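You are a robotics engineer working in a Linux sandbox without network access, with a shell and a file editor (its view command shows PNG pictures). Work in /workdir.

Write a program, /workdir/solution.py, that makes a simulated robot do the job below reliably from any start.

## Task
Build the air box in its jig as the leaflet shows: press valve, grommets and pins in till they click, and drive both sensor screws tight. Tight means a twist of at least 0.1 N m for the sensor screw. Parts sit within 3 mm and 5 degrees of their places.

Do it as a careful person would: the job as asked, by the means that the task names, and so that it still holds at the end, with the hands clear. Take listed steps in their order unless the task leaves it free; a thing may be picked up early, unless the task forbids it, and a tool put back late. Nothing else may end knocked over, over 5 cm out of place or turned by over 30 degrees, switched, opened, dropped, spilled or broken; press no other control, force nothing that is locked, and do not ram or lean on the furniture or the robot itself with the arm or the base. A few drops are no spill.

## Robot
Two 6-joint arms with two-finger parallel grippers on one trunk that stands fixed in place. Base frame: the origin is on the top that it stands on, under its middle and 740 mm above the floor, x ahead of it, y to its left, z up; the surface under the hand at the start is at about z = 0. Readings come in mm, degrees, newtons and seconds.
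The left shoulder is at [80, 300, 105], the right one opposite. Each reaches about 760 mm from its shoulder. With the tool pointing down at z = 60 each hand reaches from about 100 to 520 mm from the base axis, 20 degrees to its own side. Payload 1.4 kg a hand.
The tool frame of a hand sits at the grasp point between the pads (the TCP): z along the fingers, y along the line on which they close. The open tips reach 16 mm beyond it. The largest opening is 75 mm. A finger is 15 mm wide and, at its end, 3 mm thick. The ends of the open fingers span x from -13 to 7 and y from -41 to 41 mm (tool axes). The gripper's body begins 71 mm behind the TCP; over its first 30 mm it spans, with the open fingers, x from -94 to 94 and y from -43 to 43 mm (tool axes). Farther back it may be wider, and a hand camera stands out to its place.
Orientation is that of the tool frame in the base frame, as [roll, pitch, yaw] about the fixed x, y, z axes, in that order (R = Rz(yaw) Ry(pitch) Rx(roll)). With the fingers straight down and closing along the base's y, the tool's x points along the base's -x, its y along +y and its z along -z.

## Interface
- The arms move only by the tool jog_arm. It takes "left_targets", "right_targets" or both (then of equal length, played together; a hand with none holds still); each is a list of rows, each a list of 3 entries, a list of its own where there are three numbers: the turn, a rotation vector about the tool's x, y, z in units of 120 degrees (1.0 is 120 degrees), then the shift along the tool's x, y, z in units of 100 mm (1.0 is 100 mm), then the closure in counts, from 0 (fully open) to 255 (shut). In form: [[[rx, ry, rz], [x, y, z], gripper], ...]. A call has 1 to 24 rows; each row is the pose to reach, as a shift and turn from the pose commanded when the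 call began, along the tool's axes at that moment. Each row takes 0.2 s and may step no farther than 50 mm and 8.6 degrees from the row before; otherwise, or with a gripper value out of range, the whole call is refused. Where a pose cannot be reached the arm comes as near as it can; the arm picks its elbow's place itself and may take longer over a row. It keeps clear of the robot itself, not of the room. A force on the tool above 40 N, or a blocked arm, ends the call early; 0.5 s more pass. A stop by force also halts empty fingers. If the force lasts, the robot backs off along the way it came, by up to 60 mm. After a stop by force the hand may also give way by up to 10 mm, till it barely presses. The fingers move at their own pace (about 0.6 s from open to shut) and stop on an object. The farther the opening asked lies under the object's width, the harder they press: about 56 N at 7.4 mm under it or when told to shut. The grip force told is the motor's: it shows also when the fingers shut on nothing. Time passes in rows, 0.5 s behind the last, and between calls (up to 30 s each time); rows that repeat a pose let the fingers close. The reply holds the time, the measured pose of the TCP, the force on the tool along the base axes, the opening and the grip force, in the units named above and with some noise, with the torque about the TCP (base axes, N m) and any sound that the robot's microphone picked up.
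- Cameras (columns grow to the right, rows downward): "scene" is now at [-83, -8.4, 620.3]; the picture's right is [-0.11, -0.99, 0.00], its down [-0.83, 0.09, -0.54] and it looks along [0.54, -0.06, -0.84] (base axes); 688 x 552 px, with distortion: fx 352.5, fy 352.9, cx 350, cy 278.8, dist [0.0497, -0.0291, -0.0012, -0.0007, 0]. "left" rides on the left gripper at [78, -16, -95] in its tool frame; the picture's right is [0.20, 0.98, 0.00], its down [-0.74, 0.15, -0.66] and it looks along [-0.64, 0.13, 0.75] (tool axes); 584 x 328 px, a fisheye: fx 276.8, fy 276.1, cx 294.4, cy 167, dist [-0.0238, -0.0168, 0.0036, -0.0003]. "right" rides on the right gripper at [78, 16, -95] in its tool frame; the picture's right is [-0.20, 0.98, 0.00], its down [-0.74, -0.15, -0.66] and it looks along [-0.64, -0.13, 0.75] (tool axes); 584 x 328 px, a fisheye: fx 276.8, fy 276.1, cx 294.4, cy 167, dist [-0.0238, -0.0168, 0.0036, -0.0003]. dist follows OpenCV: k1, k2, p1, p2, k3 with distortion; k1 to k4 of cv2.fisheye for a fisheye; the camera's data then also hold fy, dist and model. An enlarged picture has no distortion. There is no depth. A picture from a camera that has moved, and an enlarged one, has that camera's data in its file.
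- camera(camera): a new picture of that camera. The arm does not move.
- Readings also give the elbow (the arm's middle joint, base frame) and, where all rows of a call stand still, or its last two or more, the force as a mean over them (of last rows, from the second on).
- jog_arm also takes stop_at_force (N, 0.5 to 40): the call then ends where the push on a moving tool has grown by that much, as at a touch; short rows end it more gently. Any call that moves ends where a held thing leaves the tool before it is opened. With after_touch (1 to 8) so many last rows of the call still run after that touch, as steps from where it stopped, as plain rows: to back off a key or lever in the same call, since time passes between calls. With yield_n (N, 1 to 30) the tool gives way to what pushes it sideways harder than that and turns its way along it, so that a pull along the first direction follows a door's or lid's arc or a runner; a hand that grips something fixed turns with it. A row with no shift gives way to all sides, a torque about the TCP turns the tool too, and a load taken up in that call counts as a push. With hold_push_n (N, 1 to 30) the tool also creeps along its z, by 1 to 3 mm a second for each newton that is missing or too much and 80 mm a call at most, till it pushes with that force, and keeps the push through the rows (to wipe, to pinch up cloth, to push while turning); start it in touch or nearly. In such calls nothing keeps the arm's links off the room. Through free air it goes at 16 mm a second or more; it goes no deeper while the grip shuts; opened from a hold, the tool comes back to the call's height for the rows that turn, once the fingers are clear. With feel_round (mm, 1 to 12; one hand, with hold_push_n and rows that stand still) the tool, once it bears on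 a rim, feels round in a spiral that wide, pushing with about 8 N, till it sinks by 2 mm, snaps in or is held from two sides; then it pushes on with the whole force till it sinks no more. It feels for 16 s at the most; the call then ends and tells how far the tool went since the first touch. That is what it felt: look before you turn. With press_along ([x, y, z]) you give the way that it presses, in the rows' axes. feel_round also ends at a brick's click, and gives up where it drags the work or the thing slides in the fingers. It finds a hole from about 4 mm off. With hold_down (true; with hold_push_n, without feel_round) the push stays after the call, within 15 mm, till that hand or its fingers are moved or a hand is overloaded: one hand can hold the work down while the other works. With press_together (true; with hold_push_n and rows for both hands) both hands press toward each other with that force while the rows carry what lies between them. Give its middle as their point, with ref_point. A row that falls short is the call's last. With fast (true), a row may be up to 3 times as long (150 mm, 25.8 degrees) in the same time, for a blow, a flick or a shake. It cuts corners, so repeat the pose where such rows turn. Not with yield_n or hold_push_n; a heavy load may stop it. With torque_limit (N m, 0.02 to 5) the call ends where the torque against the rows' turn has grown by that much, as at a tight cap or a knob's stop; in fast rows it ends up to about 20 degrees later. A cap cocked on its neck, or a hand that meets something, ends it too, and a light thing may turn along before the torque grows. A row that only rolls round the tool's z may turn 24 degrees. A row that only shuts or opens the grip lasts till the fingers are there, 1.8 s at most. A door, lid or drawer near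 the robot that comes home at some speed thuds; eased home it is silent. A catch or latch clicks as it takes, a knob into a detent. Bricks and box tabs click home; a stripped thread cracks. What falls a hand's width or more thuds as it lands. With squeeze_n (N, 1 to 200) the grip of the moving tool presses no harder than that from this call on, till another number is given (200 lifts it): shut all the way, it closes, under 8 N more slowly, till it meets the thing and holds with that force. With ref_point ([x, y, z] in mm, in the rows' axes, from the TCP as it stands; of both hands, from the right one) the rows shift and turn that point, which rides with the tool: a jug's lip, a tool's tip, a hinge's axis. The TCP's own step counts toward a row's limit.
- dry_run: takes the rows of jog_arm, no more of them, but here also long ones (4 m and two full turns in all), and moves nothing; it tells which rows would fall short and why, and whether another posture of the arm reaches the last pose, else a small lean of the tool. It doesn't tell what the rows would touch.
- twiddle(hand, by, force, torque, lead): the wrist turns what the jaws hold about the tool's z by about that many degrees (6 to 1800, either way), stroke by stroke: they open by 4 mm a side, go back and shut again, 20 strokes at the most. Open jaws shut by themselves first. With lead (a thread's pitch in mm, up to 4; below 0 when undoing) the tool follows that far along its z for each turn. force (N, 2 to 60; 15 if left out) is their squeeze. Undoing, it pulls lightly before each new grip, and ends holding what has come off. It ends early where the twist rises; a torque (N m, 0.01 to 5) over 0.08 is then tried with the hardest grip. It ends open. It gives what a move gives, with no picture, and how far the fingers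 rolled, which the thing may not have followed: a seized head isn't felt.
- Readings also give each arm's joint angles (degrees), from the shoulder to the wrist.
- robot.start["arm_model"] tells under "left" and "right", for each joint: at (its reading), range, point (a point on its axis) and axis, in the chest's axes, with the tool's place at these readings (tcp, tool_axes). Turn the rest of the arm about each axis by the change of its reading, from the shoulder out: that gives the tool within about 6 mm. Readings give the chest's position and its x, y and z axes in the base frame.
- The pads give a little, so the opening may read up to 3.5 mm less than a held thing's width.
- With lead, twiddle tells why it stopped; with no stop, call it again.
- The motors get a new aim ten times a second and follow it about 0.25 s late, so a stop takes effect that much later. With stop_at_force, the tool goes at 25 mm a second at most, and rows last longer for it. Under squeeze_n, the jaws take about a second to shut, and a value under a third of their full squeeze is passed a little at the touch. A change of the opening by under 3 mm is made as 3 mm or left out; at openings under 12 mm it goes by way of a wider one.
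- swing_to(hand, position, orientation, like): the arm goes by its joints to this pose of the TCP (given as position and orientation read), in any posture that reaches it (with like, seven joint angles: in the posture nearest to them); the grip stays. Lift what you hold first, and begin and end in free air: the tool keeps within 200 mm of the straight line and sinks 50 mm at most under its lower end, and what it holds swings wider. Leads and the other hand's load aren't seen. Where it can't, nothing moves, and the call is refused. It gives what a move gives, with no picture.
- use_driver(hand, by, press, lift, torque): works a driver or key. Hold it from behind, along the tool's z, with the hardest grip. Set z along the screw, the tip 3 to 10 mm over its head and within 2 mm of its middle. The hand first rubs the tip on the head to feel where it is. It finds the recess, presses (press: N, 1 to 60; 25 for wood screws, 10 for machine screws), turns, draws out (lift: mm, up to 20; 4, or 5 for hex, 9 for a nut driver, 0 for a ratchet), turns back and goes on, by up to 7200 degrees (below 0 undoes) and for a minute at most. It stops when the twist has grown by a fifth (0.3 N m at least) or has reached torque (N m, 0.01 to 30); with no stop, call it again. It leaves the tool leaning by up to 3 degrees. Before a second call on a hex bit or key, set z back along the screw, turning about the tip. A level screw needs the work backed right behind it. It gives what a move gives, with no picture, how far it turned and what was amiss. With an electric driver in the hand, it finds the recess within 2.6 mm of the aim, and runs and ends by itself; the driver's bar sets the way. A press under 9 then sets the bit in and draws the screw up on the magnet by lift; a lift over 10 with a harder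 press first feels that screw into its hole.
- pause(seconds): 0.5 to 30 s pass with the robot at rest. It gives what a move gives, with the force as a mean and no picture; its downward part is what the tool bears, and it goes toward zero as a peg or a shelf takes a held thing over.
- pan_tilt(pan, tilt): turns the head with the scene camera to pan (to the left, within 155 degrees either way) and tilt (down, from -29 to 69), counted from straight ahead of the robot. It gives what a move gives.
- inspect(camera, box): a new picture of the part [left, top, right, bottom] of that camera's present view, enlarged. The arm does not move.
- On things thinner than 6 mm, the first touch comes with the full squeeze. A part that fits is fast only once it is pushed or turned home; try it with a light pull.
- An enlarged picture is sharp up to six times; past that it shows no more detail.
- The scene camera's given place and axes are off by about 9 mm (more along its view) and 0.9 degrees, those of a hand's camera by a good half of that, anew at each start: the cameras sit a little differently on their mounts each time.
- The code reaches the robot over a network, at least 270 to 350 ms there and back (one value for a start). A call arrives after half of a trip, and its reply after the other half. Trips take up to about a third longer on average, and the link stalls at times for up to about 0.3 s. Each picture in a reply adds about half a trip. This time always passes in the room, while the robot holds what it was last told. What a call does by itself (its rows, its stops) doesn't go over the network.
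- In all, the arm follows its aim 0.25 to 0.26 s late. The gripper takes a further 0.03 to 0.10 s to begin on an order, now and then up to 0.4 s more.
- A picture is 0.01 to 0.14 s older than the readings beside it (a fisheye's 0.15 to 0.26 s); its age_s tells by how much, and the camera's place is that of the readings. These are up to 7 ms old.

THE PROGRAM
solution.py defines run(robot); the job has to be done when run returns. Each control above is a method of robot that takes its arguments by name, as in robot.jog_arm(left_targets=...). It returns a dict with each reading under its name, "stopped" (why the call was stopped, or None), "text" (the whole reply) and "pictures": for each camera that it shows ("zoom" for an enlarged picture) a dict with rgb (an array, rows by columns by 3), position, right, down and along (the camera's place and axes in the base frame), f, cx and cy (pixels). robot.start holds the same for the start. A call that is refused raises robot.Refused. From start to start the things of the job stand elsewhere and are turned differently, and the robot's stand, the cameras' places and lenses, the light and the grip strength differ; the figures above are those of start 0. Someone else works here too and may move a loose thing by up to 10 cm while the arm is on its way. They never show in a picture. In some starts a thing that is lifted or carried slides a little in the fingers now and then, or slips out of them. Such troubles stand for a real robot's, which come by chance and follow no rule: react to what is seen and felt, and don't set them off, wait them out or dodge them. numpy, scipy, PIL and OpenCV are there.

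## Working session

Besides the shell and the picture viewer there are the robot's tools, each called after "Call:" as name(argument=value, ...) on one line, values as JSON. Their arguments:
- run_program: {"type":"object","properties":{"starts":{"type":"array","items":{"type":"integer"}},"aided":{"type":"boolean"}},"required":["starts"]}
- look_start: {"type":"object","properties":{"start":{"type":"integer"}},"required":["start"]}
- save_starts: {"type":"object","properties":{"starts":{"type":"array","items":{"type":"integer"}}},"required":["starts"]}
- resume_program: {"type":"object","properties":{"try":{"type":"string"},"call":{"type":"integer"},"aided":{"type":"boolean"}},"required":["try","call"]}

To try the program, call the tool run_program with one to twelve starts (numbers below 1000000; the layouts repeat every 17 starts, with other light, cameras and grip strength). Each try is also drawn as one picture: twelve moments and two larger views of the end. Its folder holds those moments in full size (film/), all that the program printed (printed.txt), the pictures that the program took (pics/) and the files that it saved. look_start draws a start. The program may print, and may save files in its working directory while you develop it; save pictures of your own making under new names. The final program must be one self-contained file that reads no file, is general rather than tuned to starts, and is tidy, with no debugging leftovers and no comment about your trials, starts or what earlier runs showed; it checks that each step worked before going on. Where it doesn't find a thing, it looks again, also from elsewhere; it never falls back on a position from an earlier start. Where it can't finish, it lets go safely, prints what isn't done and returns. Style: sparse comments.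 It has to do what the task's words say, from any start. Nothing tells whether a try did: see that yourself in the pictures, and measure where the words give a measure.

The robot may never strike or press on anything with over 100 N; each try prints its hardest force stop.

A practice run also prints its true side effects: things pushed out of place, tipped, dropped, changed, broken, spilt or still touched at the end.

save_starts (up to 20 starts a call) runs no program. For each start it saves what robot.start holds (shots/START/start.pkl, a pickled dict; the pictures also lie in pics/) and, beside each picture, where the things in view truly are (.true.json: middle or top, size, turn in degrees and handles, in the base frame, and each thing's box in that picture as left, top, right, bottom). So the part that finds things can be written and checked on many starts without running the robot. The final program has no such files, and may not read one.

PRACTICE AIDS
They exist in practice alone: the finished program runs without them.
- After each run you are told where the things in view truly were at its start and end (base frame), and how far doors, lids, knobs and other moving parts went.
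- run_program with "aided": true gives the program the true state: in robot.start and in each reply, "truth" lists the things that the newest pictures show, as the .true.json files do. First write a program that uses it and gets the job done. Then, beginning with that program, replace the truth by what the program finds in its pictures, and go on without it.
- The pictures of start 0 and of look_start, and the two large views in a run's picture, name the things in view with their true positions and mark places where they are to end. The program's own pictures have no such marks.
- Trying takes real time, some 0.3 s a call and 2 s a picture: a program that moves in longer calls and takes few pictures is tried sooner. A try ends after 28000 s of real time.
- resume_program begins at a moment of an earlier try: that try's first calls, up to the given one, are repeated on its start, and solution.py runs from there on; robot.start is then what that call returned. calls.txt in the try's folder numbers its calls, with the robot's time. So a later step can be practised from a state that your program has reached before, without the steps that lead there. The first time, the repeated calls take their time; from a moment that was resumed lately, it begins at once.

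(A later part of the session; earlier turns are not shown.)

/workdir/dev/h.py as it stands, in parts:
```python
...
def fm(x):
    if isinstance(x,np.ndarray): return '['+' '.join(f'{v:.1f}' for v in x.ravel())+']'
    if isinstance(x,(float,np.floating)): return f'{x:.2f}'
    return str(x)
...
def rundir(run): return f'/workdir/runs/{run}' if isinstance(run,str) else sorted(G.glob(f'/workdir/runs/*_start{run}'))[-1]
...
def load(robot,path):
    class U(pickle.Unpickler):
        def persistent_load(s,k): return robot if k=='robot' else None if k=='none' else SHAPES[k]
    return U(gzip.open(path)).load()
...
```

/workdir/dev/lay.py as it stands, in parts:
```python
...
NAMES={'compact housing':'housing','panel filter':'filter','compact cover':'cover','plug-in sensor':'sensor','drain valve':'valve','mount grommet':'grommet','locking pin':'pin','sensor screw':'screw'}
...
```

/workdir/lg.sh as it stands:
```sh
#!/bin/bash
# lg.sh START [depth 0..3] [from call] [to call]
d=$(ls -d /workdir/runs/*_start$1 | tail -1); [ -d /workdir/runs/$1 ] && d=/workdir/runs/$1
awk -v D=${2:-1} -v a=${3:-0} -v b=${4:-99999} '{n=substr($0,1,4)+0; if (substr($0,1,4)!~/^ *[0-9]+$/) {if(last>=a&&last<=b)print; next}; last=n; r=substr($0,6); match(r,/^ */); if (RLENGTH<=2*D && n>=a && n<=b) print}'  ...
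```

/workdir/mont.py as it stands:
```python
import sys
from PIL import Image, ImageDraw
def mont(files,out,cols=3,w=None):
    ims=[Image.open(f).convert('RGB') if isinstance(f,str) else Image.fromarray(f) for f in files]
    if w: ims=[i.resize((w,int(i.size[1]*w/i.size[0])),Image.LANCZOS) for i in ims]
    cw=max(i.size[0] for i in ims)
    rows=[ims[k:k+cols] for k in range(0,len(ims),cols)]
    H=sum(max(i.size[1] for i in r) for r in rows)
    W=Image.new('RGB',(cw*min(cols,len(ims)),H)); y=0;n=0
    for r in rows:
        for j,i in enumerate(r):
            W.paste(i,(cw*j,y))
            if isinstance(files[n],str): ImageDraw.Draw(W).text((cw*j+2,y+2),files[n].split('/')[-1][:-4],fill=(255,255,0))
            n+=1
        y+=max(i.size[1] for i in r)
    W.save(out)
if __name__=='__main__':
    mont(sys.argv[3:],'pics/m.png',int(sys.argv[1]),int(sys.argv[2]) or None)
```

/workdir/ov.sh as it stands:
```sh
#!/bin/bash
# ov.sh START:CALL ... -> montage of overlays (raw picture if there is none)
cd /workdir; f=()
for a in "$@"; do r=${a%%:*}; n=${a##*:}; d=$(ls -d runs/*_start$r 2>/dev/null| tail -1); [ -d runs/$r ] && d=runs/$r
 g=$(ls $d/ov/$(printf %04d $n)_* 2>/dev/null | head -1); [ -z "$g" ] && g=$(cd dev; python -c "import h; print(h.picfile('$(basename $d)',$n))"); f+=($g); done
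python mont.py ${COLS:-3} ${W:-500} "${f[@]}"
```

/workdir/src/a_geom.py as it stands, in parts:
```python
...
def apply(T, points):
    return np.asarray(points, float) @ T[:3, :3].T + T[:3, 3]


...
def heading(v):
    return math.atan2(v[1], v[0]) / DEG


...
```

View /workdir/pics/m.png

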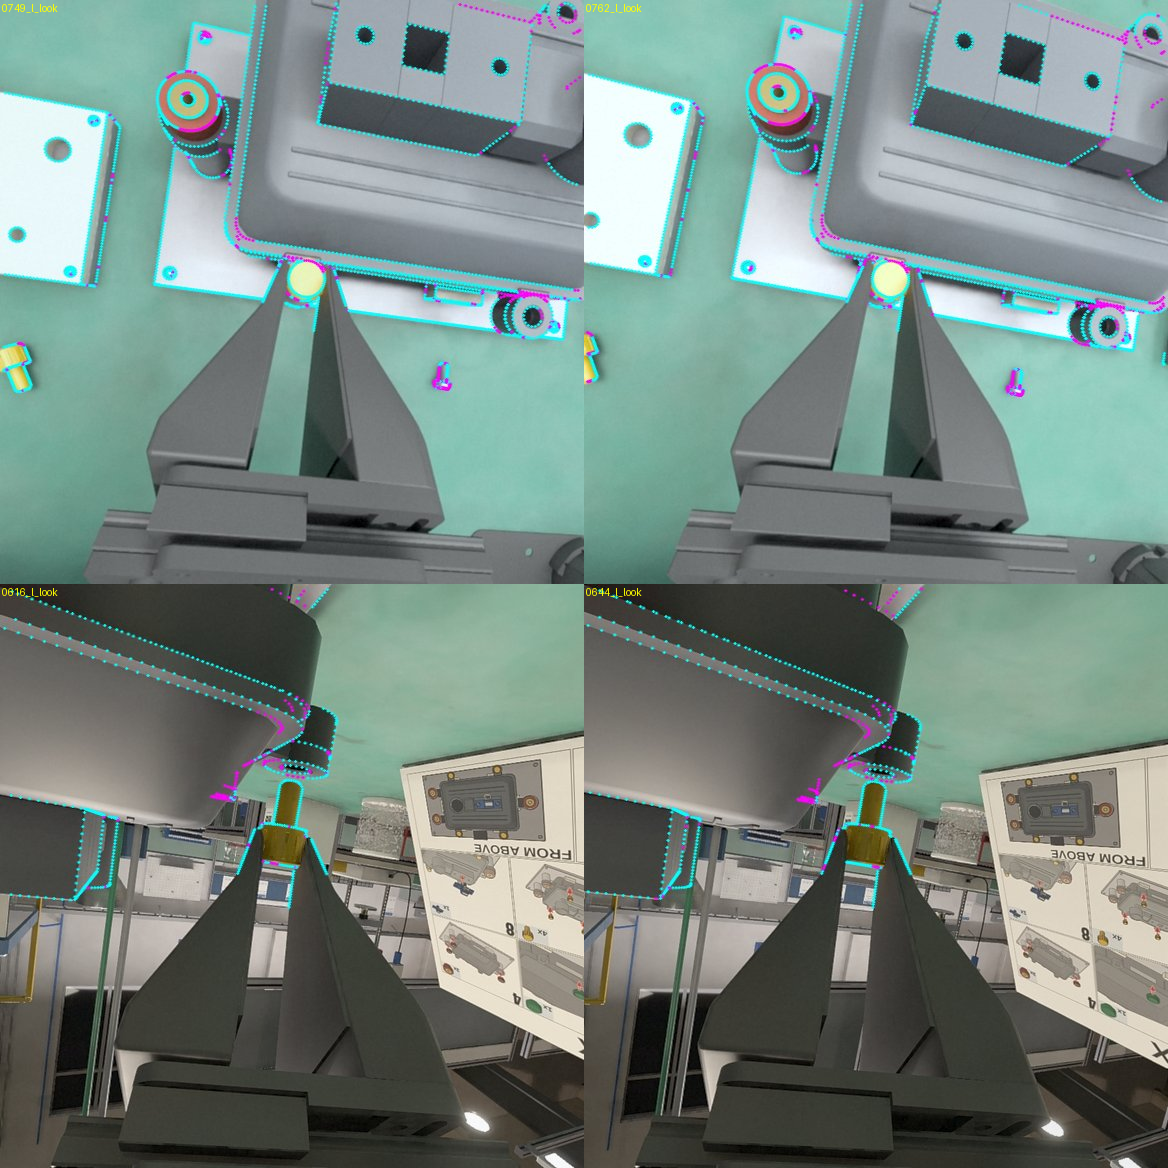

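```bash
cd /workdir && ./lg.sh 126 2 429 660 | grep -v "  grip \[-\?0\.[0-3] -\?0\.[0-3] -\?0\.[0-3]" | cut -c1-150
```

```text
 429     gauge cover [0.8 -1.0 -0.1 -0.0 -0.2 0.2] sup 0.82 TRUE-est [-0.6 1.4 0.8] tilt 0/0 dyaw 0
 429 STEP 8 fit the pin robot 866s real 885s cpu 119s mem 327
 429   pick right pin k 24 at [132.3 -577.7 8.2] tilt 90
 433     see pin  [1.3 2.5 0.1 0.0 0.2 0.6] sup 0.94 TRUE-est [-1.7 -1.8 -0.2] tilt 90/90
 433     way_in lean 35 aside 0.00 spare 12.00
 440     shut 14.30
 442   insert pin tilt 0
 457     enter 5.89 [1.1 -1.2 5.9 -0.3 -0.9 0.0] heard: snap
 459     TEXT ['heard: snap'] 
 460     press 30 True [0.1 -1.0 0.7 0.5 -0.4 -0.2] heard: snap
 465     gauge pin [-0.1 -0.1 1.4 0.2 -0.1 -0.0] sup 0.89 TRUE-est [-0.7 0.5 0.1] tilt 1/0
 465 STEP 9 fit the pin robot 943s real 1018s cpu 128s mem 327
 465   pick right pin k 44 at [517.6 19.2 8.1] tilt 91
 469     see pin  [-0.4 -0.3 0.1 -0.7 0.0 -1.6] sup 0.81 TRUE-est [-0.2 0.1 -0.1] tilt 90/91
 469     way_in lean 46 aside 0.00 spare 12.00
 475     shut 14.30
 477     grip [1.4 -0.3 0.1 0.2 -0.8 0.2] sup 0.50 w 14.30 TRUE-est [-1.1 -0.6 0.7] tilt 90/91
 477   insert pin tilt 6
 482     grip [-0.2 0.4 0.4 -0.3 4.1 -0.2] sup 0.84 w 14.30 TRUE-est [0.2 -0.9 1.5] tilt 5/3
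 488     grip [2.2 0.1 -0.2 -0.0 7.5 -0.0] sup 0.88 w 14.30 TRUE-est [-0.1 -2.1 -0.2] tilt 6/5
 504     enter 15.74 [-0.0 -0.9 15.7 2.3 -0.1 -0.6] heard: snap
 525     enter 15.64 [-0.0 -0.1 15.6 0.5 -0.4 0.4] heard: snap
 551     enter 16.20 [0.8 0.2 16.2 -0.5 2.1 -1.8] heard: snap
 575     enter 14.35 [-0.8 0.2 14.3 0.4 -1.6 2.3] heard: snap
 597     enter 16.07 [-0.3 0.7 16.1 -0.0 -0.6 0.2] heard: snap
 605     enter 9.70 [0.4 3.0 9.7 1.7 -0.6 0.0] heard: snap
 623     enter 18.07 [-1.0 0.0 18.1 0.2 -2.9 2.6] heard: snap
 640     enter 8.35 [0.5 3.4 8.4 2.2 0.3 -0.2] heard: snap
 646     press 30 False [1.4 2.3 3.5 1.0 0.3 -0.0] 
 651     gauge pin the pin is not where it was sup 0.23 TRUE-est [-1.6 -2.0 1.3] tilt 6/5
 651 !! Setback: the pin is not where it was
 651    at persist fit secure gauge
 651   recover
```

```bash
cd /workdir && ./lg.sh 121 2 195 275 | cut -c1-150; ./lg.sh 122 2 110 135 | cut -c1-150;  ./lg.sh 122 2 290 540 | grep -v "  grip \[-\?0\.[0-3] -\?0\.[0-3] -\?0\.[0-3]" | cut -c1-150
```

```text
 196     enter 5.54 [0.4 0.7 5.5 -0.1 -0.9 0.4] 
 198     grip [0.4 -0.6 -0.9 0.4 0.2 -0.3] sup 0.75 w 3.60 TRUE-est [-0.8 0.5 0.7] tilt 1/1 dyaw -0
 204     grip [-0.2 0.4 0.7 -0.3 0.1 0.2] sup 0.76 w 3.60 TRUE-est [0.2 -0.5 0.6] tilt 1/1 dyaw 0
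 210     grip [0.4 0.2 -0.1 -0.2 -0.1 0.0] sup 0.76 w 3.60 TRUE-est [0.3 -0.1 0.4] tilt 0/1 dyaw 0
 216     grip [0.0 0.1 0.0 -0.0 0.0 0.0] sup 0.76 w 3.60 TRUE-est [0.2 -0.5 0.0] tilt 0/1 dyaw 0
 223     enter 6.15 [-0.1 0.4 6.2 0.3 -1.4 0.6] 
 225     grip [-0.1 -0.7 -0.7 0.5 0.1 -0.3] sup 0.75 w 3.60 TRUE-est [-0.9 -0.2 -0.2] tilt 0/0 dyaw 0
 227     grip [0.0 0.2 0.1 -0.1 -0.0 0.1] sup 0.77 w 3.60 TRUE-est [-0.2 0.4 0.8] tilt 2/2 dyaw -0
 229     enter 5.10 [0.2 0.4 5.1 0.4 -0.8 0.2] 
 234     gauge housing the housing is not where it was sup 0.29 TRUE-est [-2.3 0.9 0.8] tilt 6/1 dyaw -0
 234 !! Setback: the housing is not where it was
 234    at persist fit secure gauge
 234   recover
 254   survey  MISSING housing
 254   recover
 270   survey  MISSING housing
 270 !! Setback: no housing is to be seen
 270    at persist fit candidates
 270   recover
 111     grip [0.1 0.1 -0.1 -0.0 -0.0 0.2] sup 0.93 w 14.50 TRUE-est [-1.2 0.2 -0.6] tilt 90/90
 116     see pin  [-0.3 1.3 -0.1 -0.3 0.3 -0.0] sup 0.92 TRUE-est [-0.7 -0.3 0.1] tilt 90/90
 116   pick left housing k 45 at [459.0 608.8 34.2] tilt 0
 120     see housing  [-0.2 0.1 0.1 -0.1 0.1 0.0] sup 0.74 TRUE-est [-0.8 0.0 0.7] tilt 0/0 dyaw -0
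 120     way_in lean 15 aside 0.00 spare 16.00
 126     shut 11.20
 128   pick -> the housing is not where it was w 18.30
 128 !! Setback: the housing is not where it was
 128    at persist fit fetch pick
 128   recover
 294     grip [0.5 0.2 0.1 -0.1 -0.2 0.1] sup 0.74 w 3.50 TRUE-est [0.1 3.0 -0.4] tilt 2/1 dyaw 0
 297     enter 14.58 [-0.2 -0.6 14.6 -0.2 -0.9 0.1] 
 299     grip [-1.7 0.2 3.4 0.1 0.0 0.0] sup 0.64 w 3.70 TRUE-est [-0.7 7.6 0.3] tilt 1/0 dyaw 0
 306     grip [2.2 0.0 -2.9 -0.2 -0.1 0.1] sup 0.74 w 3.50 TRUE-est [-0.5 4.3 0.3] tilt 2/1 dyaw -0
 310     grip [-0.2 0.0 -0.4 -0.1 0.2 0.0] sup 0.72 w 3.50 TRUE-est [-0.9 4.5 -0.4] tilt 1/1 dyaw 0
 312     enter 14.44 [-0.4 -2.5 14.4 -1.0 -1.2 0.1] 
 314     grip [2.8 -0.5 -2.9 0.3 3.3 -0.2] sup 0.73 w 3.50 TRUE-est [-0.5 3.9 -0.7] tilt 2/3 dyaw -0
 320     grip [0.0 0.3 0.8 -0.1 -0.1 0.2] sup 0.75 w 3.50 TRUE-est [-0.6 4.8 -0.8] tilt 2/2 dyaw 0
 339     enter 14.25 [-0.4 -1.3 14.3 -0.9 -1.1 0.3] 
 341     grip [-1.3 0.1 2.5 0.1 -0.1 0.0] sup 0.67 w 3.50 TRUE-est [-0.8 7.0 0.1] tilt 2/0 dyaw 0
 346     grip [-3.7 -0.5 -3.4 -0.1 3.0 -0.1] sup 0.67 w 3.50 TRUE-est [0.3 9.3 -4.1] tilt 2/4 dyaw -0
 346 !! Setback: no room for the hand at the housing
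 346    at persist fit insert hover tool_for
 346   recover
 348     grip [5.2 0.5 1.1 -0.0 -3.0 0.2] sup 0.75 w 3.50 TRUE-est [0.1 4.2 0.2] tilt 6/5 dyaw -0
 348   set_down [182.9 -177.1 0.0] tilt 0
 353     grip [0.2 -0.1 -0.5 0.0 0.0 0.0] sup 0.69 w 3.50 TRUE-est [-5.1 2.0 -0.6] tilt 3/4 dyaw -0
 378   survey 
 378   pick left housing k 1 at [180.6 -169.8 34.9] tilt 1
 383     see housing  [1.0 1.4 -1.0 0.0 -0.3 0.1] sup 0.75 TRUE-est [-2.4 0.4 1.1] tilt 0/0 dyaw -1
 383     way_in lean 30 aside 0.00 spare 16.00
 388     shut 3.50
 390   insert housing tilt 0
 401     enter 6.47 [0.2 -0.8 6.5 -0.1 -0.6 -0.2] 
 403     grip [0.7 0.2 -0.6 -0.2 0.5 -0.0] sup 0.73 w 3.50 TRUE-est [-1.1 0.4 -0.1] tilt 1/1 dyaw -0
 409     enter 6.09 [-0.1 -1.2 6.1 -0.0 -1.2 -0.4] 
 411     grip [0.1 0.3 -0.4 -0.2 0.2 0.1] sup 0.74 w 3.50 TRUE-est [-0.6 1.4 0.6] tilt 1/1 dyaw -0
 417     grip [0.3 -0.4 0.2 0.3 0.0 -0.2] sup 0.73 w 3.50 TRUE-est [-0.8 -0.1 0.8] tilt 1/1 dyaw -1
 429     grip [-2.9 0.2 1.5 -0.4 1.3 -0.2] sup 0.64 w 3.50 TRUE-est [-0.5 3.6 0.2] tilt 1/2 dyaw -0
 437     enter 6.88 [-1.1 -1.0 6.9 -0.3 -0.2 0.2] 
 439     grip [0.9 0.5 -1.1 -0.3 0.2 0.3] sup 0.64 w 3.50 TRUE-est [-1.6 2.3 -0.1] tilt 1/1 dyaw -1
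 445     grip [0.1 -0.4 0.4 0.2 0.1 -0.2] sup 0.64 w 3.50 TRUE-est [-0.3 3.3 0.1] tilt 1/1 dyaw -1
 452     enter 7.34 [-0.9 -2.1 7.3 -0.4 -1.0 -0.1] 
 454     grip [0.0 0.5 -0.6 -0.3 0.3 0.2] sup 0.64 w 3.50 TRUE-est [-1.1 3.2 -0.4] tilt 1/0 dyaw -1
 460     grip [0.9 -0.3 0.1 0.3 -0.3 -0.1] sup 0.60 w 3.50 TRUE-est [-0.4 2.5 -0.0] tilt 1/1 dyaw -1
 474     enter 6.82 [-1.2 -1.0 6.8 -0.1 -0.8 0.1] 
 476     grip [0.2 0.6 -0.8 -0.4 0.1 0.3] sup 0.63 w 3.50 TRUE-est [-1.1 1.6 0.0] tilt 1/0 dyaw -1
 482     grip [1.4 -0.4 -0.2 0.4 -0.4 -0.1] sup 0.70 w 3.50 TRUE-est [-1.0 -0.3 0.8] tilt 1/1 dyaw -1
 489     grip [0.7 0.1 -0.1 -0.1 0.4 -0.0] sup 0.63 w 3.50 TRUE-est [-1.9 0.0 1.2] tilt 2/2 dyaw -0
 491     enter 7.24 [1.1 -1.7 7.2 -0.5 -0.7 0.0] 
 493     grip [-0.7 0.2 -0.3 -0.2 -0.1 0.2] sup 0.73 w 3.50 TRUE-est [-0.7 0.7 0.2] tilt 0/0 dyaw -0
 499     grip [0.2 -0.4 0.3 0.3 0.0 -0.2] sup 0.72 w 3.50 TRUE-est [0.0 0.0 0.9] tilt 1/1 dyaw -1
 518     enter 7.71 [-0.3 -0.2 7.7 0.0 -0.9 -0.2] 
 520     grip [0.1 0.4 -0.8 -0.3 0.1 0.2] sup 0.73 w 3.50 TRUE-est [-0.6 -0.3 0.9] tilt 0/0 dyaw -1
 527     grip [-0.1 -0.0 0.4 0.1 -0.0 -0.1] sup 0.72 w 3.50 TRUE-est [-0.5 0.5 0.6] tilt 2/2 dyaw 0
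 532     enter 5.38 [1.2 -0.7 5.4 -0.2 -0.7 -0.3] 
 537     gauge housing the housing is not where it was sup 0.36 TRUE-est [-2.4 0.7 0.5] tilt 6/1 dyaw 0
 537 !! Setback: the housing is not where it was
 537    at persist fit secure gauge
 537 GAVE UP fit the housing
```

```bash
cd /workdir && sed -n 1,94p src/c_models.py | sed -n 1,13p; sed -n 30,94p src/c_models.py; COLS=2 W=584 ./ov.sh 121:227 121:234 122:527 122:537
```

```text
# ---------------------------------------------------------------- the parts

PLATES, LARGE = ('jig', 'rack', 'stand'), ('housing', 'filter', 'cover')
SMALL = ('sensor', 'grommet', 'valve', 'pin', 'screw')
COUNTS = dict(housing=1, filter=1, cover=1, sensor=1, grommet=3, valve=1, pin=4, screw=2)
EARS = [(-124, 0), (124, 38), (124, -38)]
LUGS = list(itertools.product((-60, 60), (-80, 80)))
BOSS = (-40, -14.6)
SCREW_HOLES = [(-53, 0), (-5, 0)]
SOCKET = (-32, 0)
RACK_HOLES = {'grommet': [(-90, 26), (-28, 26), (34, 26)], 'valve': [(90, 26)],
              'pin': [(x, -30) for x in (-75, -25, 25, 75)]}
STAND_HOLES = {'sensor': [(-55, 30)], 'screw': [(-70, -32), (-25, -32)]}

def plate(x, y, top, inset, bolt, holes=()):
    s = Shape(2)
    s.box(-x, x, -y, y, 0, top)
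    for a, b in itertools.product((-1, 1), repeat=2):
        for radius in (bolt, bolt / 2):
            s.ring((a * (x - inset), b * (y - inset), top), radius)
    for kind in holes:
        for hole in holes[kind]:
            s.ring((*hole, top), BORES[kind])
    return s


def jig_shape():
    s = plate(148.6, 88.6, 12, 8.6, 4)
    section = np.array([[0, 12], [12, 12], [12, 28], [4, 28], [0, 23]])
    blocks = [(turn, 61, x, 17) for turn in (0, 180) for x in (-53, 53)] + [(90, 91, 0, 18), (270, 91, 0, 18)]
    for turn, out, x, half in blocks:
        s.prism(*[np.c_[np.full(5, x + end), section + [out, 0]] @ rz(turn).T for end in (-half, half)])
    for ear in EARS:
        s.lathe((*ear, 0), [(13, 12), (13, 54)])
    return s


def stand_shape():
    s = plate(100, 55, 18, 7, 3, STAND_HOLES)
    s.lathe((60, 0, 0), [(11, 18), (11, 60)])
    s.block(38, 82, -22, 22, 60, 118, 12)  # the screwdriver's handle
    return s


def housing_shape():
    s = Shape(2)
    for x, y, z, r in ((98, 67.6, 69.5, 10), (98, 67.6, 51, 10), (95, 64, 69.5, 9), (95, 64, 55.5, 9),
                       (86, 56, 55.5, 6), (86, 56, 4.4, 6), (89.5, 61, 0, 10)):
        s.loop(outline(-x, x, -y, y, z, r))
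    for xi, yi, x, y, low, high in ((95, 64, 98, 67.6, 51, 69.5), (86, 56, 89.5, 61, 0, 55.5), (86, 56, 95, 64, 51, 55.5)):
        for a in (-1, 1):
            s.block(*sorted((a * xi, a * x)), 3 - y, y - 3, low, high)
            s.block(3 - x, x - 3, *sorted((a * yi, a * y)), low, high)
    s.block(-86, 86, -56, 56, 0, 4.4)
    for x, y in EARS:
        s.lathe((x, y, 0), [(17, 43), (17, 55)])
        s.ring((x, y, 55), 10)
        s.block(*sorted((.72 * x, .9 * x)), y - 10, y + 10, 43, 54)
    for lug in LUGS:
        s.lathe((*lug, 0), [(11, 58), (11, 70)])
        s.ring((*lug, 70), 4.9)
    s.lathe((*BOSS, 0), [(12, 4.4), (12, 12)])
    s.ring((*BOSS, 12), 7.3)
    s.lathe((0, 0, 29), [(19, 61), (19, 94)], rx(-90))
    s.ring((0, 94, 29), 15.7, rx(-90))
    return s


def filter_shape():
    s = Shape(2)
    s.box(-93, 93, -63, 63, 32, 38, 8.5)
    s.box(-83.5, 83.5, -52.5, 52.5, 0, 32)
    s.box(-25, 25, -6, 6, 38, 57)
    for a in (-1, 1):
        s.loop(outline(-77.4, 77.4, 5 * a, 50 * a, 38))
    return s
```

View /workdir/pics/m.png

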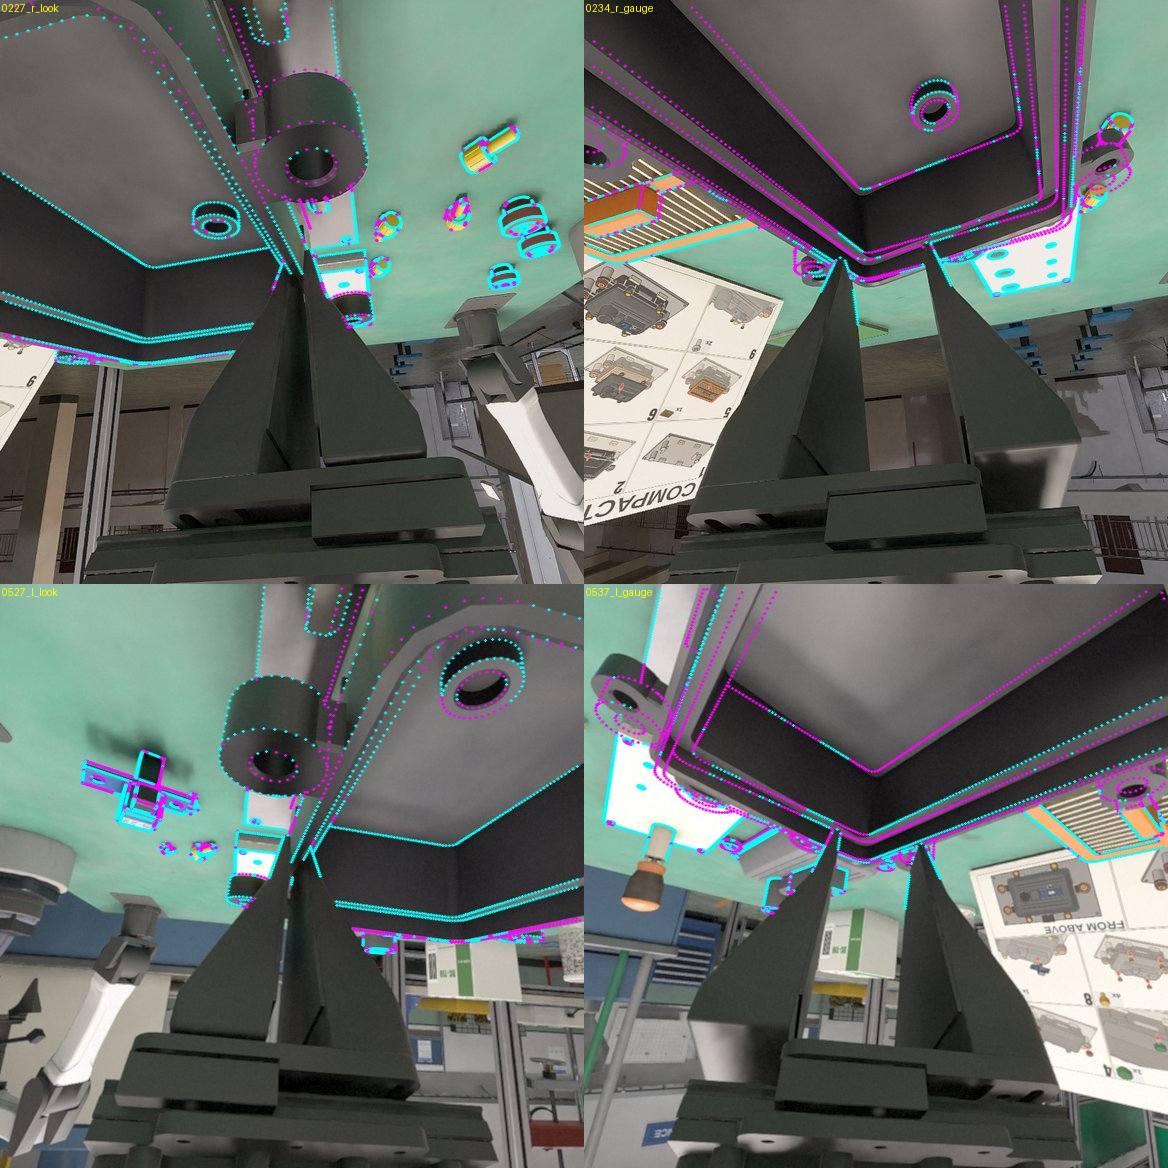

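```bash
cd /workdir/dev && cat > q1.py <<'E'
from h import *
s,a,b=map(int,sys.argv[1:4]); kind=sys.argv[4]; host=sys.argv[5]
for f in sorted(G.glob(rundir(s)+'/st/*.pkl')):
    n=int(f[-8:-4])
    if a<=n<=b:
        d=pickle.load(open(f,'rb')); T=d['truth']
        if d['held'] is None: continue
        class R: start=pickle.load(open('/workdir/shots/0/start.pkl','rb'))
        A=Arm(R,d['arm']['name']); A.__dict__.update(d['arm']); P=A.T@A.grip; m=apply(P,SHAPES[kind].middle)
        c=[t for t in T if NAMES.get(t['name'])==kind]
        if not c: continue
        t=min(c,key=lambda t:norm(np.array(t['centre'])-m))
        H=[x for x in d['things'] if x[0]==host][0][1]; th=[u for u in T if NAMES.get(u['name'])==host]
        print(n,'true',t['centre'],t['tilt'],t['yaw'],t['foot_top_z'],'est',fm(m),fm(P[:3,2]*57),'host',th and (th[0]['centre'],th[0]['yaw']),fm(apply(H,SHAPES[host].middle)),f'{heading(H[:3,0]):.1f}')
E
python q1.py 120 736 790 pin cover; python -c "
from h import *
d=pickle.load(open(rundir(120)+'/st/0749.pkl','rb')); print([t for t in d['truth'] if 'pin' in t['name']][0]); print(SHAPES['pin'].middle,SHAPES['cover'].middle)"
```

```text
736 true [390.0, 365.0, 37.0] 90 62.0 [29.0, 45.0] est [389.1 364.9 37.2] [-55.8 11.8 0.3] host ([334.0, -100.0, 115.0], -90.0) [335.1 -99.9 114.5] -90.0
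740 true [256.0, -40.0, 111.0] 3 -179.0 [96.0, 126.0] est [255.4 -40.6 113.4] [0.6 0.9 57.0] host ([334.0, -100.0, 115.0], -90.0) [335.1 -99.9 114.5] -90.0
743 true [254.0, -40.0, 105.0] 3 179.0 [90.0, 120.0] est [255.0 -40.3 106.4] [-0.5 -0.8 57.0] host ([334.0, -100.0, 115.0], -90.0) [335.2 -100.1 114.6] -89.9
749 true [254.0, -40.0, 104.0] 3 179.0 [89.0, 119.0] est [254.9 -40.2 106.5] [-0.5 -0.7 57.0] host ([334.0, -100.0, 115.0], -90.0) [335.3 -100.1 114.6] -89.9
752 true [254.0, -39.0, 103.0] 2 -180.0 [88.0, 118.0] est [255.4 -38.9 105.0] [0.0 -0.4 57.0] host ([334.0, -100.0, 115.0], -90.0) [335.3 -100.1 114.6] -89.9
758 true [254.0, -40.0, 105.0] 3 -178.0 [90.0, 120.0] est [255.6 -40.1 106.7] [-0.7 2.2 57.0] host ([334.0, -100.0, 115.0], -90.0) [335.3 -100.1 114.7] -89.9
762 true [254.0, -40.0, 104.0] 2 -179.0 [89.0, 119.0] est [255.1 -39.4 106.3] [-0.4 1.6 57.0] host ([334.0, -100.0, 115.0], -90.0) [335.3 -100.0 114.6] -89.9
765 true [254.0, -39.0, 101.0] 3 -180.0 [86.0, 116.0] est [254.6 -40.1 104.1] [-0.0 -0.7 57.0] host ([334.0, -100.0, 115.0], -90.0) [335.3 -99.9 114.5] -89.9
768 true [254.0, -41.0, 103.0] 3 -179.0 [88.0, 118.0] est [255.0 -40.8 105.3] [-0.3 0.8 57.0] host ([334.0, -100.0, 115.0], -90.0) [335.0 -100.0 114.6] -89.9
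771 true [253.0, -39.0, 103.0] 3 -179.0 [88.0, 118.0] est [254.3 -39.3 105.6] [0.0 -0.3 57.0] host ([334.0, -100.0, 115.0], -90.0) [335.0 -99.9 114.6] -89.9
777 true [253.0, -39.0, 103.0] 3 -179.0 [88.0, 118.0] est [254.3 -39.4 106.2] [-0.0 -0.4 57.0] host ([334.0, -100.0, 115.0], -90.0) [335.0 -99.9 114.6] -89.9
780 true [254.0, -39.0, 102.0] 3 -180.0 [87.0, 117.0] est [254.9 -39.3 105.2] [-0.2 -0.4 57.0] host ([334.0, -100.0, 115.0], -90.0) [335.0 -100.0 114.5] -89.9
785 true [254.0, -40.0, 103.0] 3 -180.0 [88.0, 118.0] est [255.4 -39.9 106.4] [-0.6 -0.5 57.0] host ([334.0, -100.0, 115.0], -90.0) [334.9 -99.7 114.6] -89.9
788 true [256.0, -39.0, 102.0] 3 -179.0 [87.0, 117.0] est [257.1 -39.3 105.7] [-0.5 -0.4 57.0] host ([334.0, -100.0, 115.0], -90.0) [334.8 -99.8 114.6] -89.9
{'name': 'locking pin', 'centre': [216.0, 281.0, 8.0], 'size': [16.0, 16.0, 29.0], 'yaw': -131.0, 'tilt': 90, 'foot_top_z': [0.0, 16.0]}
[ 0.   0.  -1.5] [ 0.   0.  39.5]
```

```bash
cd /workdir && ./lg.sh 126 2 651 1030 | grep -v "  grip " | cut -c1-150 | head -70; ./lg.sh 128 3 319 345 | cut -c1-150
```

```text
 651     gauge pin the pin is not where it was sup 0.23 TRUE-est [-1.6 -2.0 1.3] tilt 6/5
 651 !! Setback: the pin is not where it was
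 651    at persist fit secure gauge
 651   recover
 671   survey  MISSING pin
 671   pick right pin k 16 at [161.1 -519.8 8.0] tilt 89
 675     see pin  [0.2 0.6 0.1 -0.3 -0.0 0.1] sup 0.95 TRUE-est [-1.4 0.2 -0.0] tilt 90/89
 675     way_in lean 6 aside 0.00 spare 12.00
 679     shut 14.60
 681   set_down [148.0 29.5 8.0] tilt 90
 690     see pin  [2.1 1.3 -0.0 0.4 0.0 0.0] sup 0.94 TRUE-est [-0.1 -0.3 0.0] tilt 90/90
 694   pick left pin k 44 at [150.1 29.3 8.0] tilt 90
 699     see pin  [0.8 -0.6 0.1 0.0 -0.0 1.2] sup 0.69 TRUE-est [-1.0 0.3 -0.1] tilt 90/90
 699     way_in lean 45 aside 0.00 spare 12.00
 705     shut 14.40
 707   insert pin tilt 0
 730     TEXT ['heard: snap'] 
 739     enter 18.35 [17.0 -2.9 18.3 -2.6 -3.3 1.6] heard: snapheard: snap
 769     enter 20.02 [3.2 7.5 20.0 -5.6 2.6 -1.6] heard: snapheard: snap
 796     enter 15.89 [6.9 -1.6 15.9 1.7 -0.0 4.0] heard: snapheard: snap
 820     enter 18.06 [-0.4 2.6 18.1 -0.2 0.8 1.0] heard: snapheard: snap
 848     enter 16.87 [-1.0 0.2 16.9 1.5 -1.4 -0.5] heard: snapheard: snap
 877     enter 17.43 [-0.1 2.5 17.4 -0.5 0.8 -2.6] heard: snapheard: snap
 907     enter 15.27 [-3.4 1.1 15.3 2.7 2.1 2.1] heard: snapheard: snap
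 935     enter 1.15 [2.9 -2.9 1.1 -0.8 -0.9 -0.2] heard: snapheard: snap
 941     press 30 False [-7.8 22.4 -59.4 12.5 2.7 1.0] 
 946     gauge pin the pin is not where it was sup 0.00 TRUE-est [-28.4 3.8 -5.2] tilt 90/13
 946 !! Setback: the pin is not where it was
 946    at persist fit secure gauge
 946   recover
 966   survey  MISSING pin
 966   pick left pin k 72 at [226.0 132.2 8.0] tilt 90
 971     see pin  [-0.6 0.1 0.3 -0.1 0.0 2.1] sup 0.77 TRUE-est [-0.4 -0.2 -0.3] tilt 90/90
 971     way_in lean 30 aside 0.00 spare 12.00
 978     shut 27.80
 980   set_down [162.5 524.0 8.0] tilt 90
 991     see pin  [0.1 1.9 0.0 0.0 0.1 -0.1] sup 0.84 TRUE-est [-1.1 1.1 -0.0] tilt 90/90
 991   pick left pin k 24 at [164.1 525.9 8.0] tilt 90
 994     see pin  [-0.7 -1.3 -0.1 -0.0 0.2 0.6] sup 0.86 TRUE-est [-0.5 2.4 0.1] tilt 90/90
 994     way_in lean 35 aside 0.00 spare 12.00
1000     shut 14.40
1002   insert pin tilt 0
1015     enter -7.31 [1.9 1.3 -7.3 0.6 0.4 0.3] 
1021     press 30 False [-18.6 35.8 -58.4 11.2 8.6 4.0] 
1023 !! Setback: neither hand can get there
1023    at persist fit secure watch best_hand
1023 GAVE UP fit the pin
1028 END housing [-21.0 -1.0 57.0] -87.00 10 [6.0, 107.0]
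1028 END filter [-18.0 -2.0 75.0] -87.00 10 [36.0, 115.0]
1028 END cover [-12.0 -2.0 124.0] -87.00 10 [69.0, 178.0]
1028 END sensor [-84.0 -494.0 24.0] 45.00 0 [0.0, 48.0]
1028 END valve [-43.0 38.0 39.0] -146.00 10 [27.0, 50.0]
1028 END grommet [-25.0 123.0 77.0] 90.00 10 [63.0, 90.0]
1028 END grommet [-50.0 -127.0 83.0] 162.00 10 [69.0, 97.0]
1028 END grommet [25.0 -123.0 70.0] 144.00 10 [56.0, 85.0]
1028 END pin [-97.0 55.0 111.0] -155.00 9 [95.0, 127.0]
1028 END pin [148.0 72.0 8.0] -108.00 90 [-3.0, 19.0]
1028 END pin [42.0 91.0 20.0] -12.00 90 [9.0, 31.0]
1028 END pin [60.0 63.0 82.0] -72.00 9 [66.0, 98.0]
1028 END screw [-217.0 -434.0 4.0] -87.00 78 [-4.0, 13.0]
1028 END screw [-161.0 -95.0 4.0] -154.00 78 [-4.0, 13.0]
 319       locate r [-0.1 -0.0 0.3 0.0 0.1 0.0] jig0.73 sta0.88 cov0.74 hou0.74 fil0.81
 319     gauge valve [0.1 0.0 0.2 -0.3 0.1 0.0] sup 0.93 TRUE-est [-0.4 -0.1 -0.1] tilt 1/0
 319 STEP 3 fit the grommet robot 630s real 660s cpu 105s mem 301
 319       plan grommet [330.1 334.8 11.2] 0.2s 2.82 l10
 319       plan grommet [70.3 133.5 11.3] 0.2s 0.88 r10
 319       plan grommet [476.1 -117.2 11.2] 0.2s 0.89 r10
 319   pick right grommet k 33 at [70.3 133.5 11.3] tilt 0
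 322       locate r [-1.3 0.0 0.3 -0.1 0.1 0.1] jig0.67 rac0.93
 322     see grommet  [0.1 -0.1 -0.2 -0.1 0.0 -0.0] sup 0.93 TRUE-est [-0.5 -0.4 -0.2] tilt 0/0
 322     way_in lean 10 aside 0.00 spare 12.00
 324       settle 0.98
 326       settle 0.38
 327     shut 26.60
 329     grip [1.3 -0.4 0.3 -0.2 0.4 0.0] sup 0.87 w 26.60 TRUE-est [-0.0 -0.7 0.8] tilt 1/1
 329       locate r [0.9 -1.3 0.7 -0.0 -0.0 -0.0] jig0.65 rac0.96
 329   insert grommet tilt 0
 329 !! Setback: no clear way
 329    at persist fit insert travel
 329   recover
 331     grip [0.0 -0.0 0.0 0.1 0.1 -0.0] sup 0.84 w 26.60 TRUE-est [-0.8 0.2 -0.0] tilt 0/1
 331       locate r [0.1 -0.3 0.1 0.0 0.0 0.0] jig0.61 rac0.94
 331   set_down [48.0 -116.0 11.0] tilt 0
 331 !! Setback: no clear way
 331    at persist recover put_away set_down travel
 331   recover
 333     grip [-0.1 -0.1 0.1 0.2 -0.0 -0.0] sup 0.82 w 26.60 TRUE-est [-0.8 1.2 0.0] tilt 0/1
 333       locate r [0.2 -0.1 -0.2 0.1 0.0 0.0] jig0.62 rac0.93 hou0.67
 333   set_down [48.0 -116.0 11.0] tilt 0
 333 !! Setback: no clear way
 333    at persist recover put_away set_down travel
 333 GAVE UP fit the grommet
 335     grip [0.0 0.0 -0.0 -0.1 -0.1 0.0] sup 0.84 w 26.60 TRUE-est [-0.8 0.4 -0.1] tilt 0/1
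 335       locate r [0.1 -0.4 -0.5 -0.1 0.0 0.0] jig0.59 rac0.95 hou0.82
 335   set_down [48.0 -116.0 11.0] tilt 0
 337     grip [-0.0 -0.0 -0.1 -0.1 -0.2 0.0] sup 0.84 w 26.60 TRUE-est [-0.9 1.6 -0.0] tilt 1/1
 337       locate r [0.1 -0.1 -0.2 -0.0 0.0 0.0] jig0.61 rac0.93 hou0.82
 337   set_down [48.0 -116.0 11.0] tilt 0
 339     grip [-0.0 -0.0 -0.0 -0.0 -0.1 0.0] sup 0.85 w 26.60 TRUE-est [-0.8 0.8 -0.6] tilt 2/2
 339       locate r [0.2 -0.0 0.1 0.0 -0.0 -0.0] jig0.60 rac0.95 hou0.79
 339   set_down [48.0 -116.0 11.0] tilt 0
 343 END housing [1.0 1.0 47.0] -90.00 0 [12.0, 82.0]
 343 END filter [201.0 -122.0 29.0] 104.00 0 [0.0, 58.0]
 343 END cover [152.0 -360.0 39.0] 168.00 0 [0.0, 79.0]
 343 END sensor [68.0 -210.0 24.0] 180.00 0 [0.0, 48.0]
 343 END valve [-15.0 41.0 26.0] -169.00 1 [17.0, 35.0]
 343 END grommet [44.0 484.0 11.0] 8.00 0 [0.0, 23.0]
 343 END grommet [191.0 33.0 11.0] 174.00 0 [0.0, 23.0]
 343 END grommet [-513.0 -356.0 154.0] -178.00 3 [142.0, 166.0]
 343 END pin [-358.0 -433.0 8.0] -180.00 90 [-2.0, 17.0]
 343 END pin [-142.0 151.0 8.0] 9.00 90 [0.0, 16.0]
 343 END pin [185.0 131.0 8.0] -175.00 90 [0.0, 16.0]
 343 END pin [-154.0 -390.0 8.0] -91.00 90 [-3.0, 19.0]
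 343 END screw [-140.0 -479.0 4.0] 1.00 78 [-4.0, 13.0]
 343 END screw [-134.0 195.0 4.0] 129.00 78 [-4.0, 13.0]
```

```bash
cd /workdir && grep -hE "insert|enter|press |push_down|gauge" runs/033_start{119,120,123,126,128,129}/log.txt | awk '/insert/{printf "\n%s(%s):",$3,$1; next} /enter/{printf " e%.1f",$3; next} /press/{h=$0; sub(/.*\[/,"",h); split(h,a," "); printf " P%s%s",substr($4,1,1),a[3]; next} /push_down/{printf " PD"; next} /gauge/{h=$0; sub(/^[^[]*\[/,"",h); split(h,a," "); printf " g%s",a[3]}' | grep -v "^pin"; echo; ./lg.sh 120 2 323 440 | cut -c1-140
```

```text
housing(366): e0.9 g-0.3
valve(399): e5.3 PT-2.0 g-0.1
grommet(452): e9.7 e10.4 e10.8 e9.2 e11.6 e10.2 e10.7 e13.2 e10.9 e9.5
persist(565):
grommet(605): e2.0 PF1.2 g1.4 PD PT-0.4 g-0.2
grommet(651): e6.5 PF-0.4 g2.5 PD PT0.0 g0.9
housing(195): e-1.0 g-0.9
valve(226): e10.1 e9.5 e7.0 PT-2.9 g0.1
grommet(305): e1.4 PT-0.3 g0.6
grommet(334): e9.0 e10.1 e9.6 e12.3 e9.7 e12.6 e8.8 e11.8 e8.2 PF6.9 e9.6
persist(528):
grommet(566): e9.1 e2.1 PT1.0 g0.0
grommet(617): e1.1 PT-0.4 g-0.0
filter(655): e-0.1 g0.1
cover(695): e0.1 g0.2
persist(855):
persist(1006):
housing(196): e-1.5 g-0.5
valve(239): e5.6 PT-0.1 g0.3
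grommet(274): e1.4 PT-0.5 g0.6
grommet(309): e7.8 PF1.4 g1.6 PD PT-0.8 g0.4
grommet(371): e0.2 PT-0.5 g0.5
filter(401): e-0.4 g-0.7
cover(471): e0.3 g-0.3
persist(700):
persist(927):
persist(1139):
housing(180): e-0.8 g-0.5
valve(227): e6.0 PT-0.7 g-0.3
grommet(254): e0.7 PT-0.7 g0.4
grommet(288): e1.0 PT-0.4 g0.1
grommet(328): e0.1 PT-1.1 g-0.0
filter(372): e1.0 g0.1
cover(399): e1.3 g-0.1
housing(245): e-0.9 g-0.4
valve(295): e5.3 PT-1.4 g0.2
grommet(329):
persist(329):
housing(180): e-0.5 g-1.0
valve(220): e7.5 PT0.3 g-0.0
grommet(250): e0.8 PT-0.6 g0.0
grommet(316): e9.7 e10.3 e9.5 e11.3 e9.7 e9.2 e11.9 e9.9 e0.9 PT-0.2 g0.0
grommet(538): e10.2 e9.3 e10.2 e10.6 e10.3 e7.8 PT-0.6 g-1.7
filter(665): e-0.7 g-0.9
cover(703): e-0.8 g-0.3

 323     gauge grommet [-0.1 0.3 0.6 -0.1 -0.0 0.0] sup 0.97 TRUE-est [-1.2 0.8 -0.3] tilt 0/0
 323 STEP 4 fit the grommet robot 584s real 642s cpu 102s mem 349
 323   pick left grommet k 26 at [371.9 474.6 13.3] tilt 66
 327     see grommet  [-0.3 -0.6 -0.2 0.2 0.0 -0.1] sup 0.79 TRUE-est [0.4 -0.1 -0.1] tilt 66/66
 327     way_in lean 21 aside 0.00 spare 12.00
 332     shut 27.80
 334     grip [-0.0 0.2 0.1 -0.1 -0.1 0.1] sup 0.88 w 27.80 TRUE-est [-0.3 0.1 0.8] tilt 66/66
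 334   insert grommet tilt 0
 338     grip [-0.4 0.0 0.1 0.0 -1.5 -0.0] sup 0.79 w 27.80 TRUE-est [-2.2 -0.1 -0.7] tilt 1/1
 345     grip [0.1 0.0 -0.1 -0.0 0.1 0.0] sup 0.78 w 27.80 TRUE-est [1.3 1.6 -0.5] tilt 1/1
 350     grip [-0.1 -0.0 0.1 -0.1 -0.2 0.1] sup 0.82 w 27.80 TRUE-est [-0.3 1.6 -0.2] tilt 1/1
 352     grip [-0.0 0.0 0.0 0.0 0.1 -0.0] sup 0.77 w 27.80 TRUE-est [0.5 2.4 -0.5] tilt 1/1
 353     enter 9.01 [-0.1 0.2 9.0 -0.5 0.0 -0.5] heard: snap
 355     grip [-0.2 0.0 0.4 0.0 0.0 0.0] sup 0.82 w 27.80 TRUE-est [1.5 1.5 -0.0] tilt 1/1
 362     grip [0.1 0.0 -0.0 -0.0 0.2 0.0] sup 0.78 w 27.80 TRUE-est [0.3 -0.1 0.5] tilt 1/1
 368     grip [-0.3 0.0 0.3 0.0 -0.0 -0.0] sup 0.83 w 27.80 TRUE-est [0.2 0.7 0.1] tilt 2/1
 370     grip [0.1 -0.0 -0.2 0.0 -0.4 -0.0] sup 0.76 w 27.80 TRUE-est [0.5 0.9 -0.9] tilt 1/1
 371     enter 10.12 [0.0 0.1 10.1 -0.3 0.5 0.9] heard: snap
 373     grip [-0.1 0.1 0.4 -0.0 0.7 0.0] sup 0.79 w 27.80 TRUE-est [0.8 0.6 0.5] tilt 1/0
 375     grip [-0.0 -0.0 -0.0 0.0 -0.1 -0.0] sup 0.82 w 27.80 TRUE-est [0.7 0.4 -0.5] tilt 1/0
 376     enter 9.64 [-0.6 0.3 9.6 0.6 -0.4 -1.6] heard: snap
 378     grip [-0.5 -0.0 0.6 -0.0 -0.2 0.0] sup 0.87 w 27.80 TRUE-est [0.6 0.1 0.3] tilt 2/1
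 385     grip [0.2 -0.0 -0.4 -0.0 -0.3 -0.0] sup 0.88 w 27.80 TRUE-est [1.6 0.6 0.7] tilt 1/2
 389     grip [0.3 0.2 -0.0 -0.0 0.8 0.0] sup 0.81 w 27.80 TRUE-est [0.6 2.8 0.2] tilt 1/0
 395     grip [-0.5 -0.1 0.4 0.0 -0.2 -0.0] sup 0.88 w 27.80 TRUE-est [-0.1 1.4 -0.0] tilt 1/0
 401     enter 12.33 [-0.3 0.2 12.3 -0.2 -0.0 0.2] heard: snap
 403     grip [-0.3 -0.0 -0.3 -0.1 -2.4 0.1] sup 0.80 w 27.80 TRUE-est [-0.1 3.4 0.5] tilt 1/3
 410     grip [0.4 0.0 0.3 0.1 2.7 -0.1] sup 0.84 w 27.80 TRUE-est [-1.1 2.0 1.3] tilt 2/1
 416     grip [-0.4 -0.0 -0.3 -0.0 -1.6 0.0] sup 0.82 w 27.80 TRUE-est [-0.2 3.1 1.2] tilt 1/2
 422     grip [0.1 0.0 0.2 0.0 1.2 -0.0] sup 0.81 w 27.80 TRUE-est [-0.7 6.1 1.1] tilt 1/1
 426     enter 9.74 [-0.2 1.0 9.7 -0.2 0.9 0.7] heard: snap
 428     grip [-0.2 0.0 0.2 -0.1 -0.1 0.1] sup 0.86 w 27.80 TRUE-est [-1.5 5.4 1.0] tilt 3/1
 434     grip [0.1 -0.0 -0.1 0.0 0.3 0.0] sup 0.79 w 27.80 TRUE-est [-1.6 5.0 2.0] tilt 1/1
 437     grip [-0.2 0.0 0.0 -0.0 -0.6 0.0] sup 0.79 w 27.80 TRUE-est [-1.3 5.6 1.0] tilt 1/2
 439     grip [0.0 0.0 0.0 0.1 0.3 -0.1] sup 0.81 w 27.80 TRUE-est [-1.3 5.9 1.5] tilt 1/1
```

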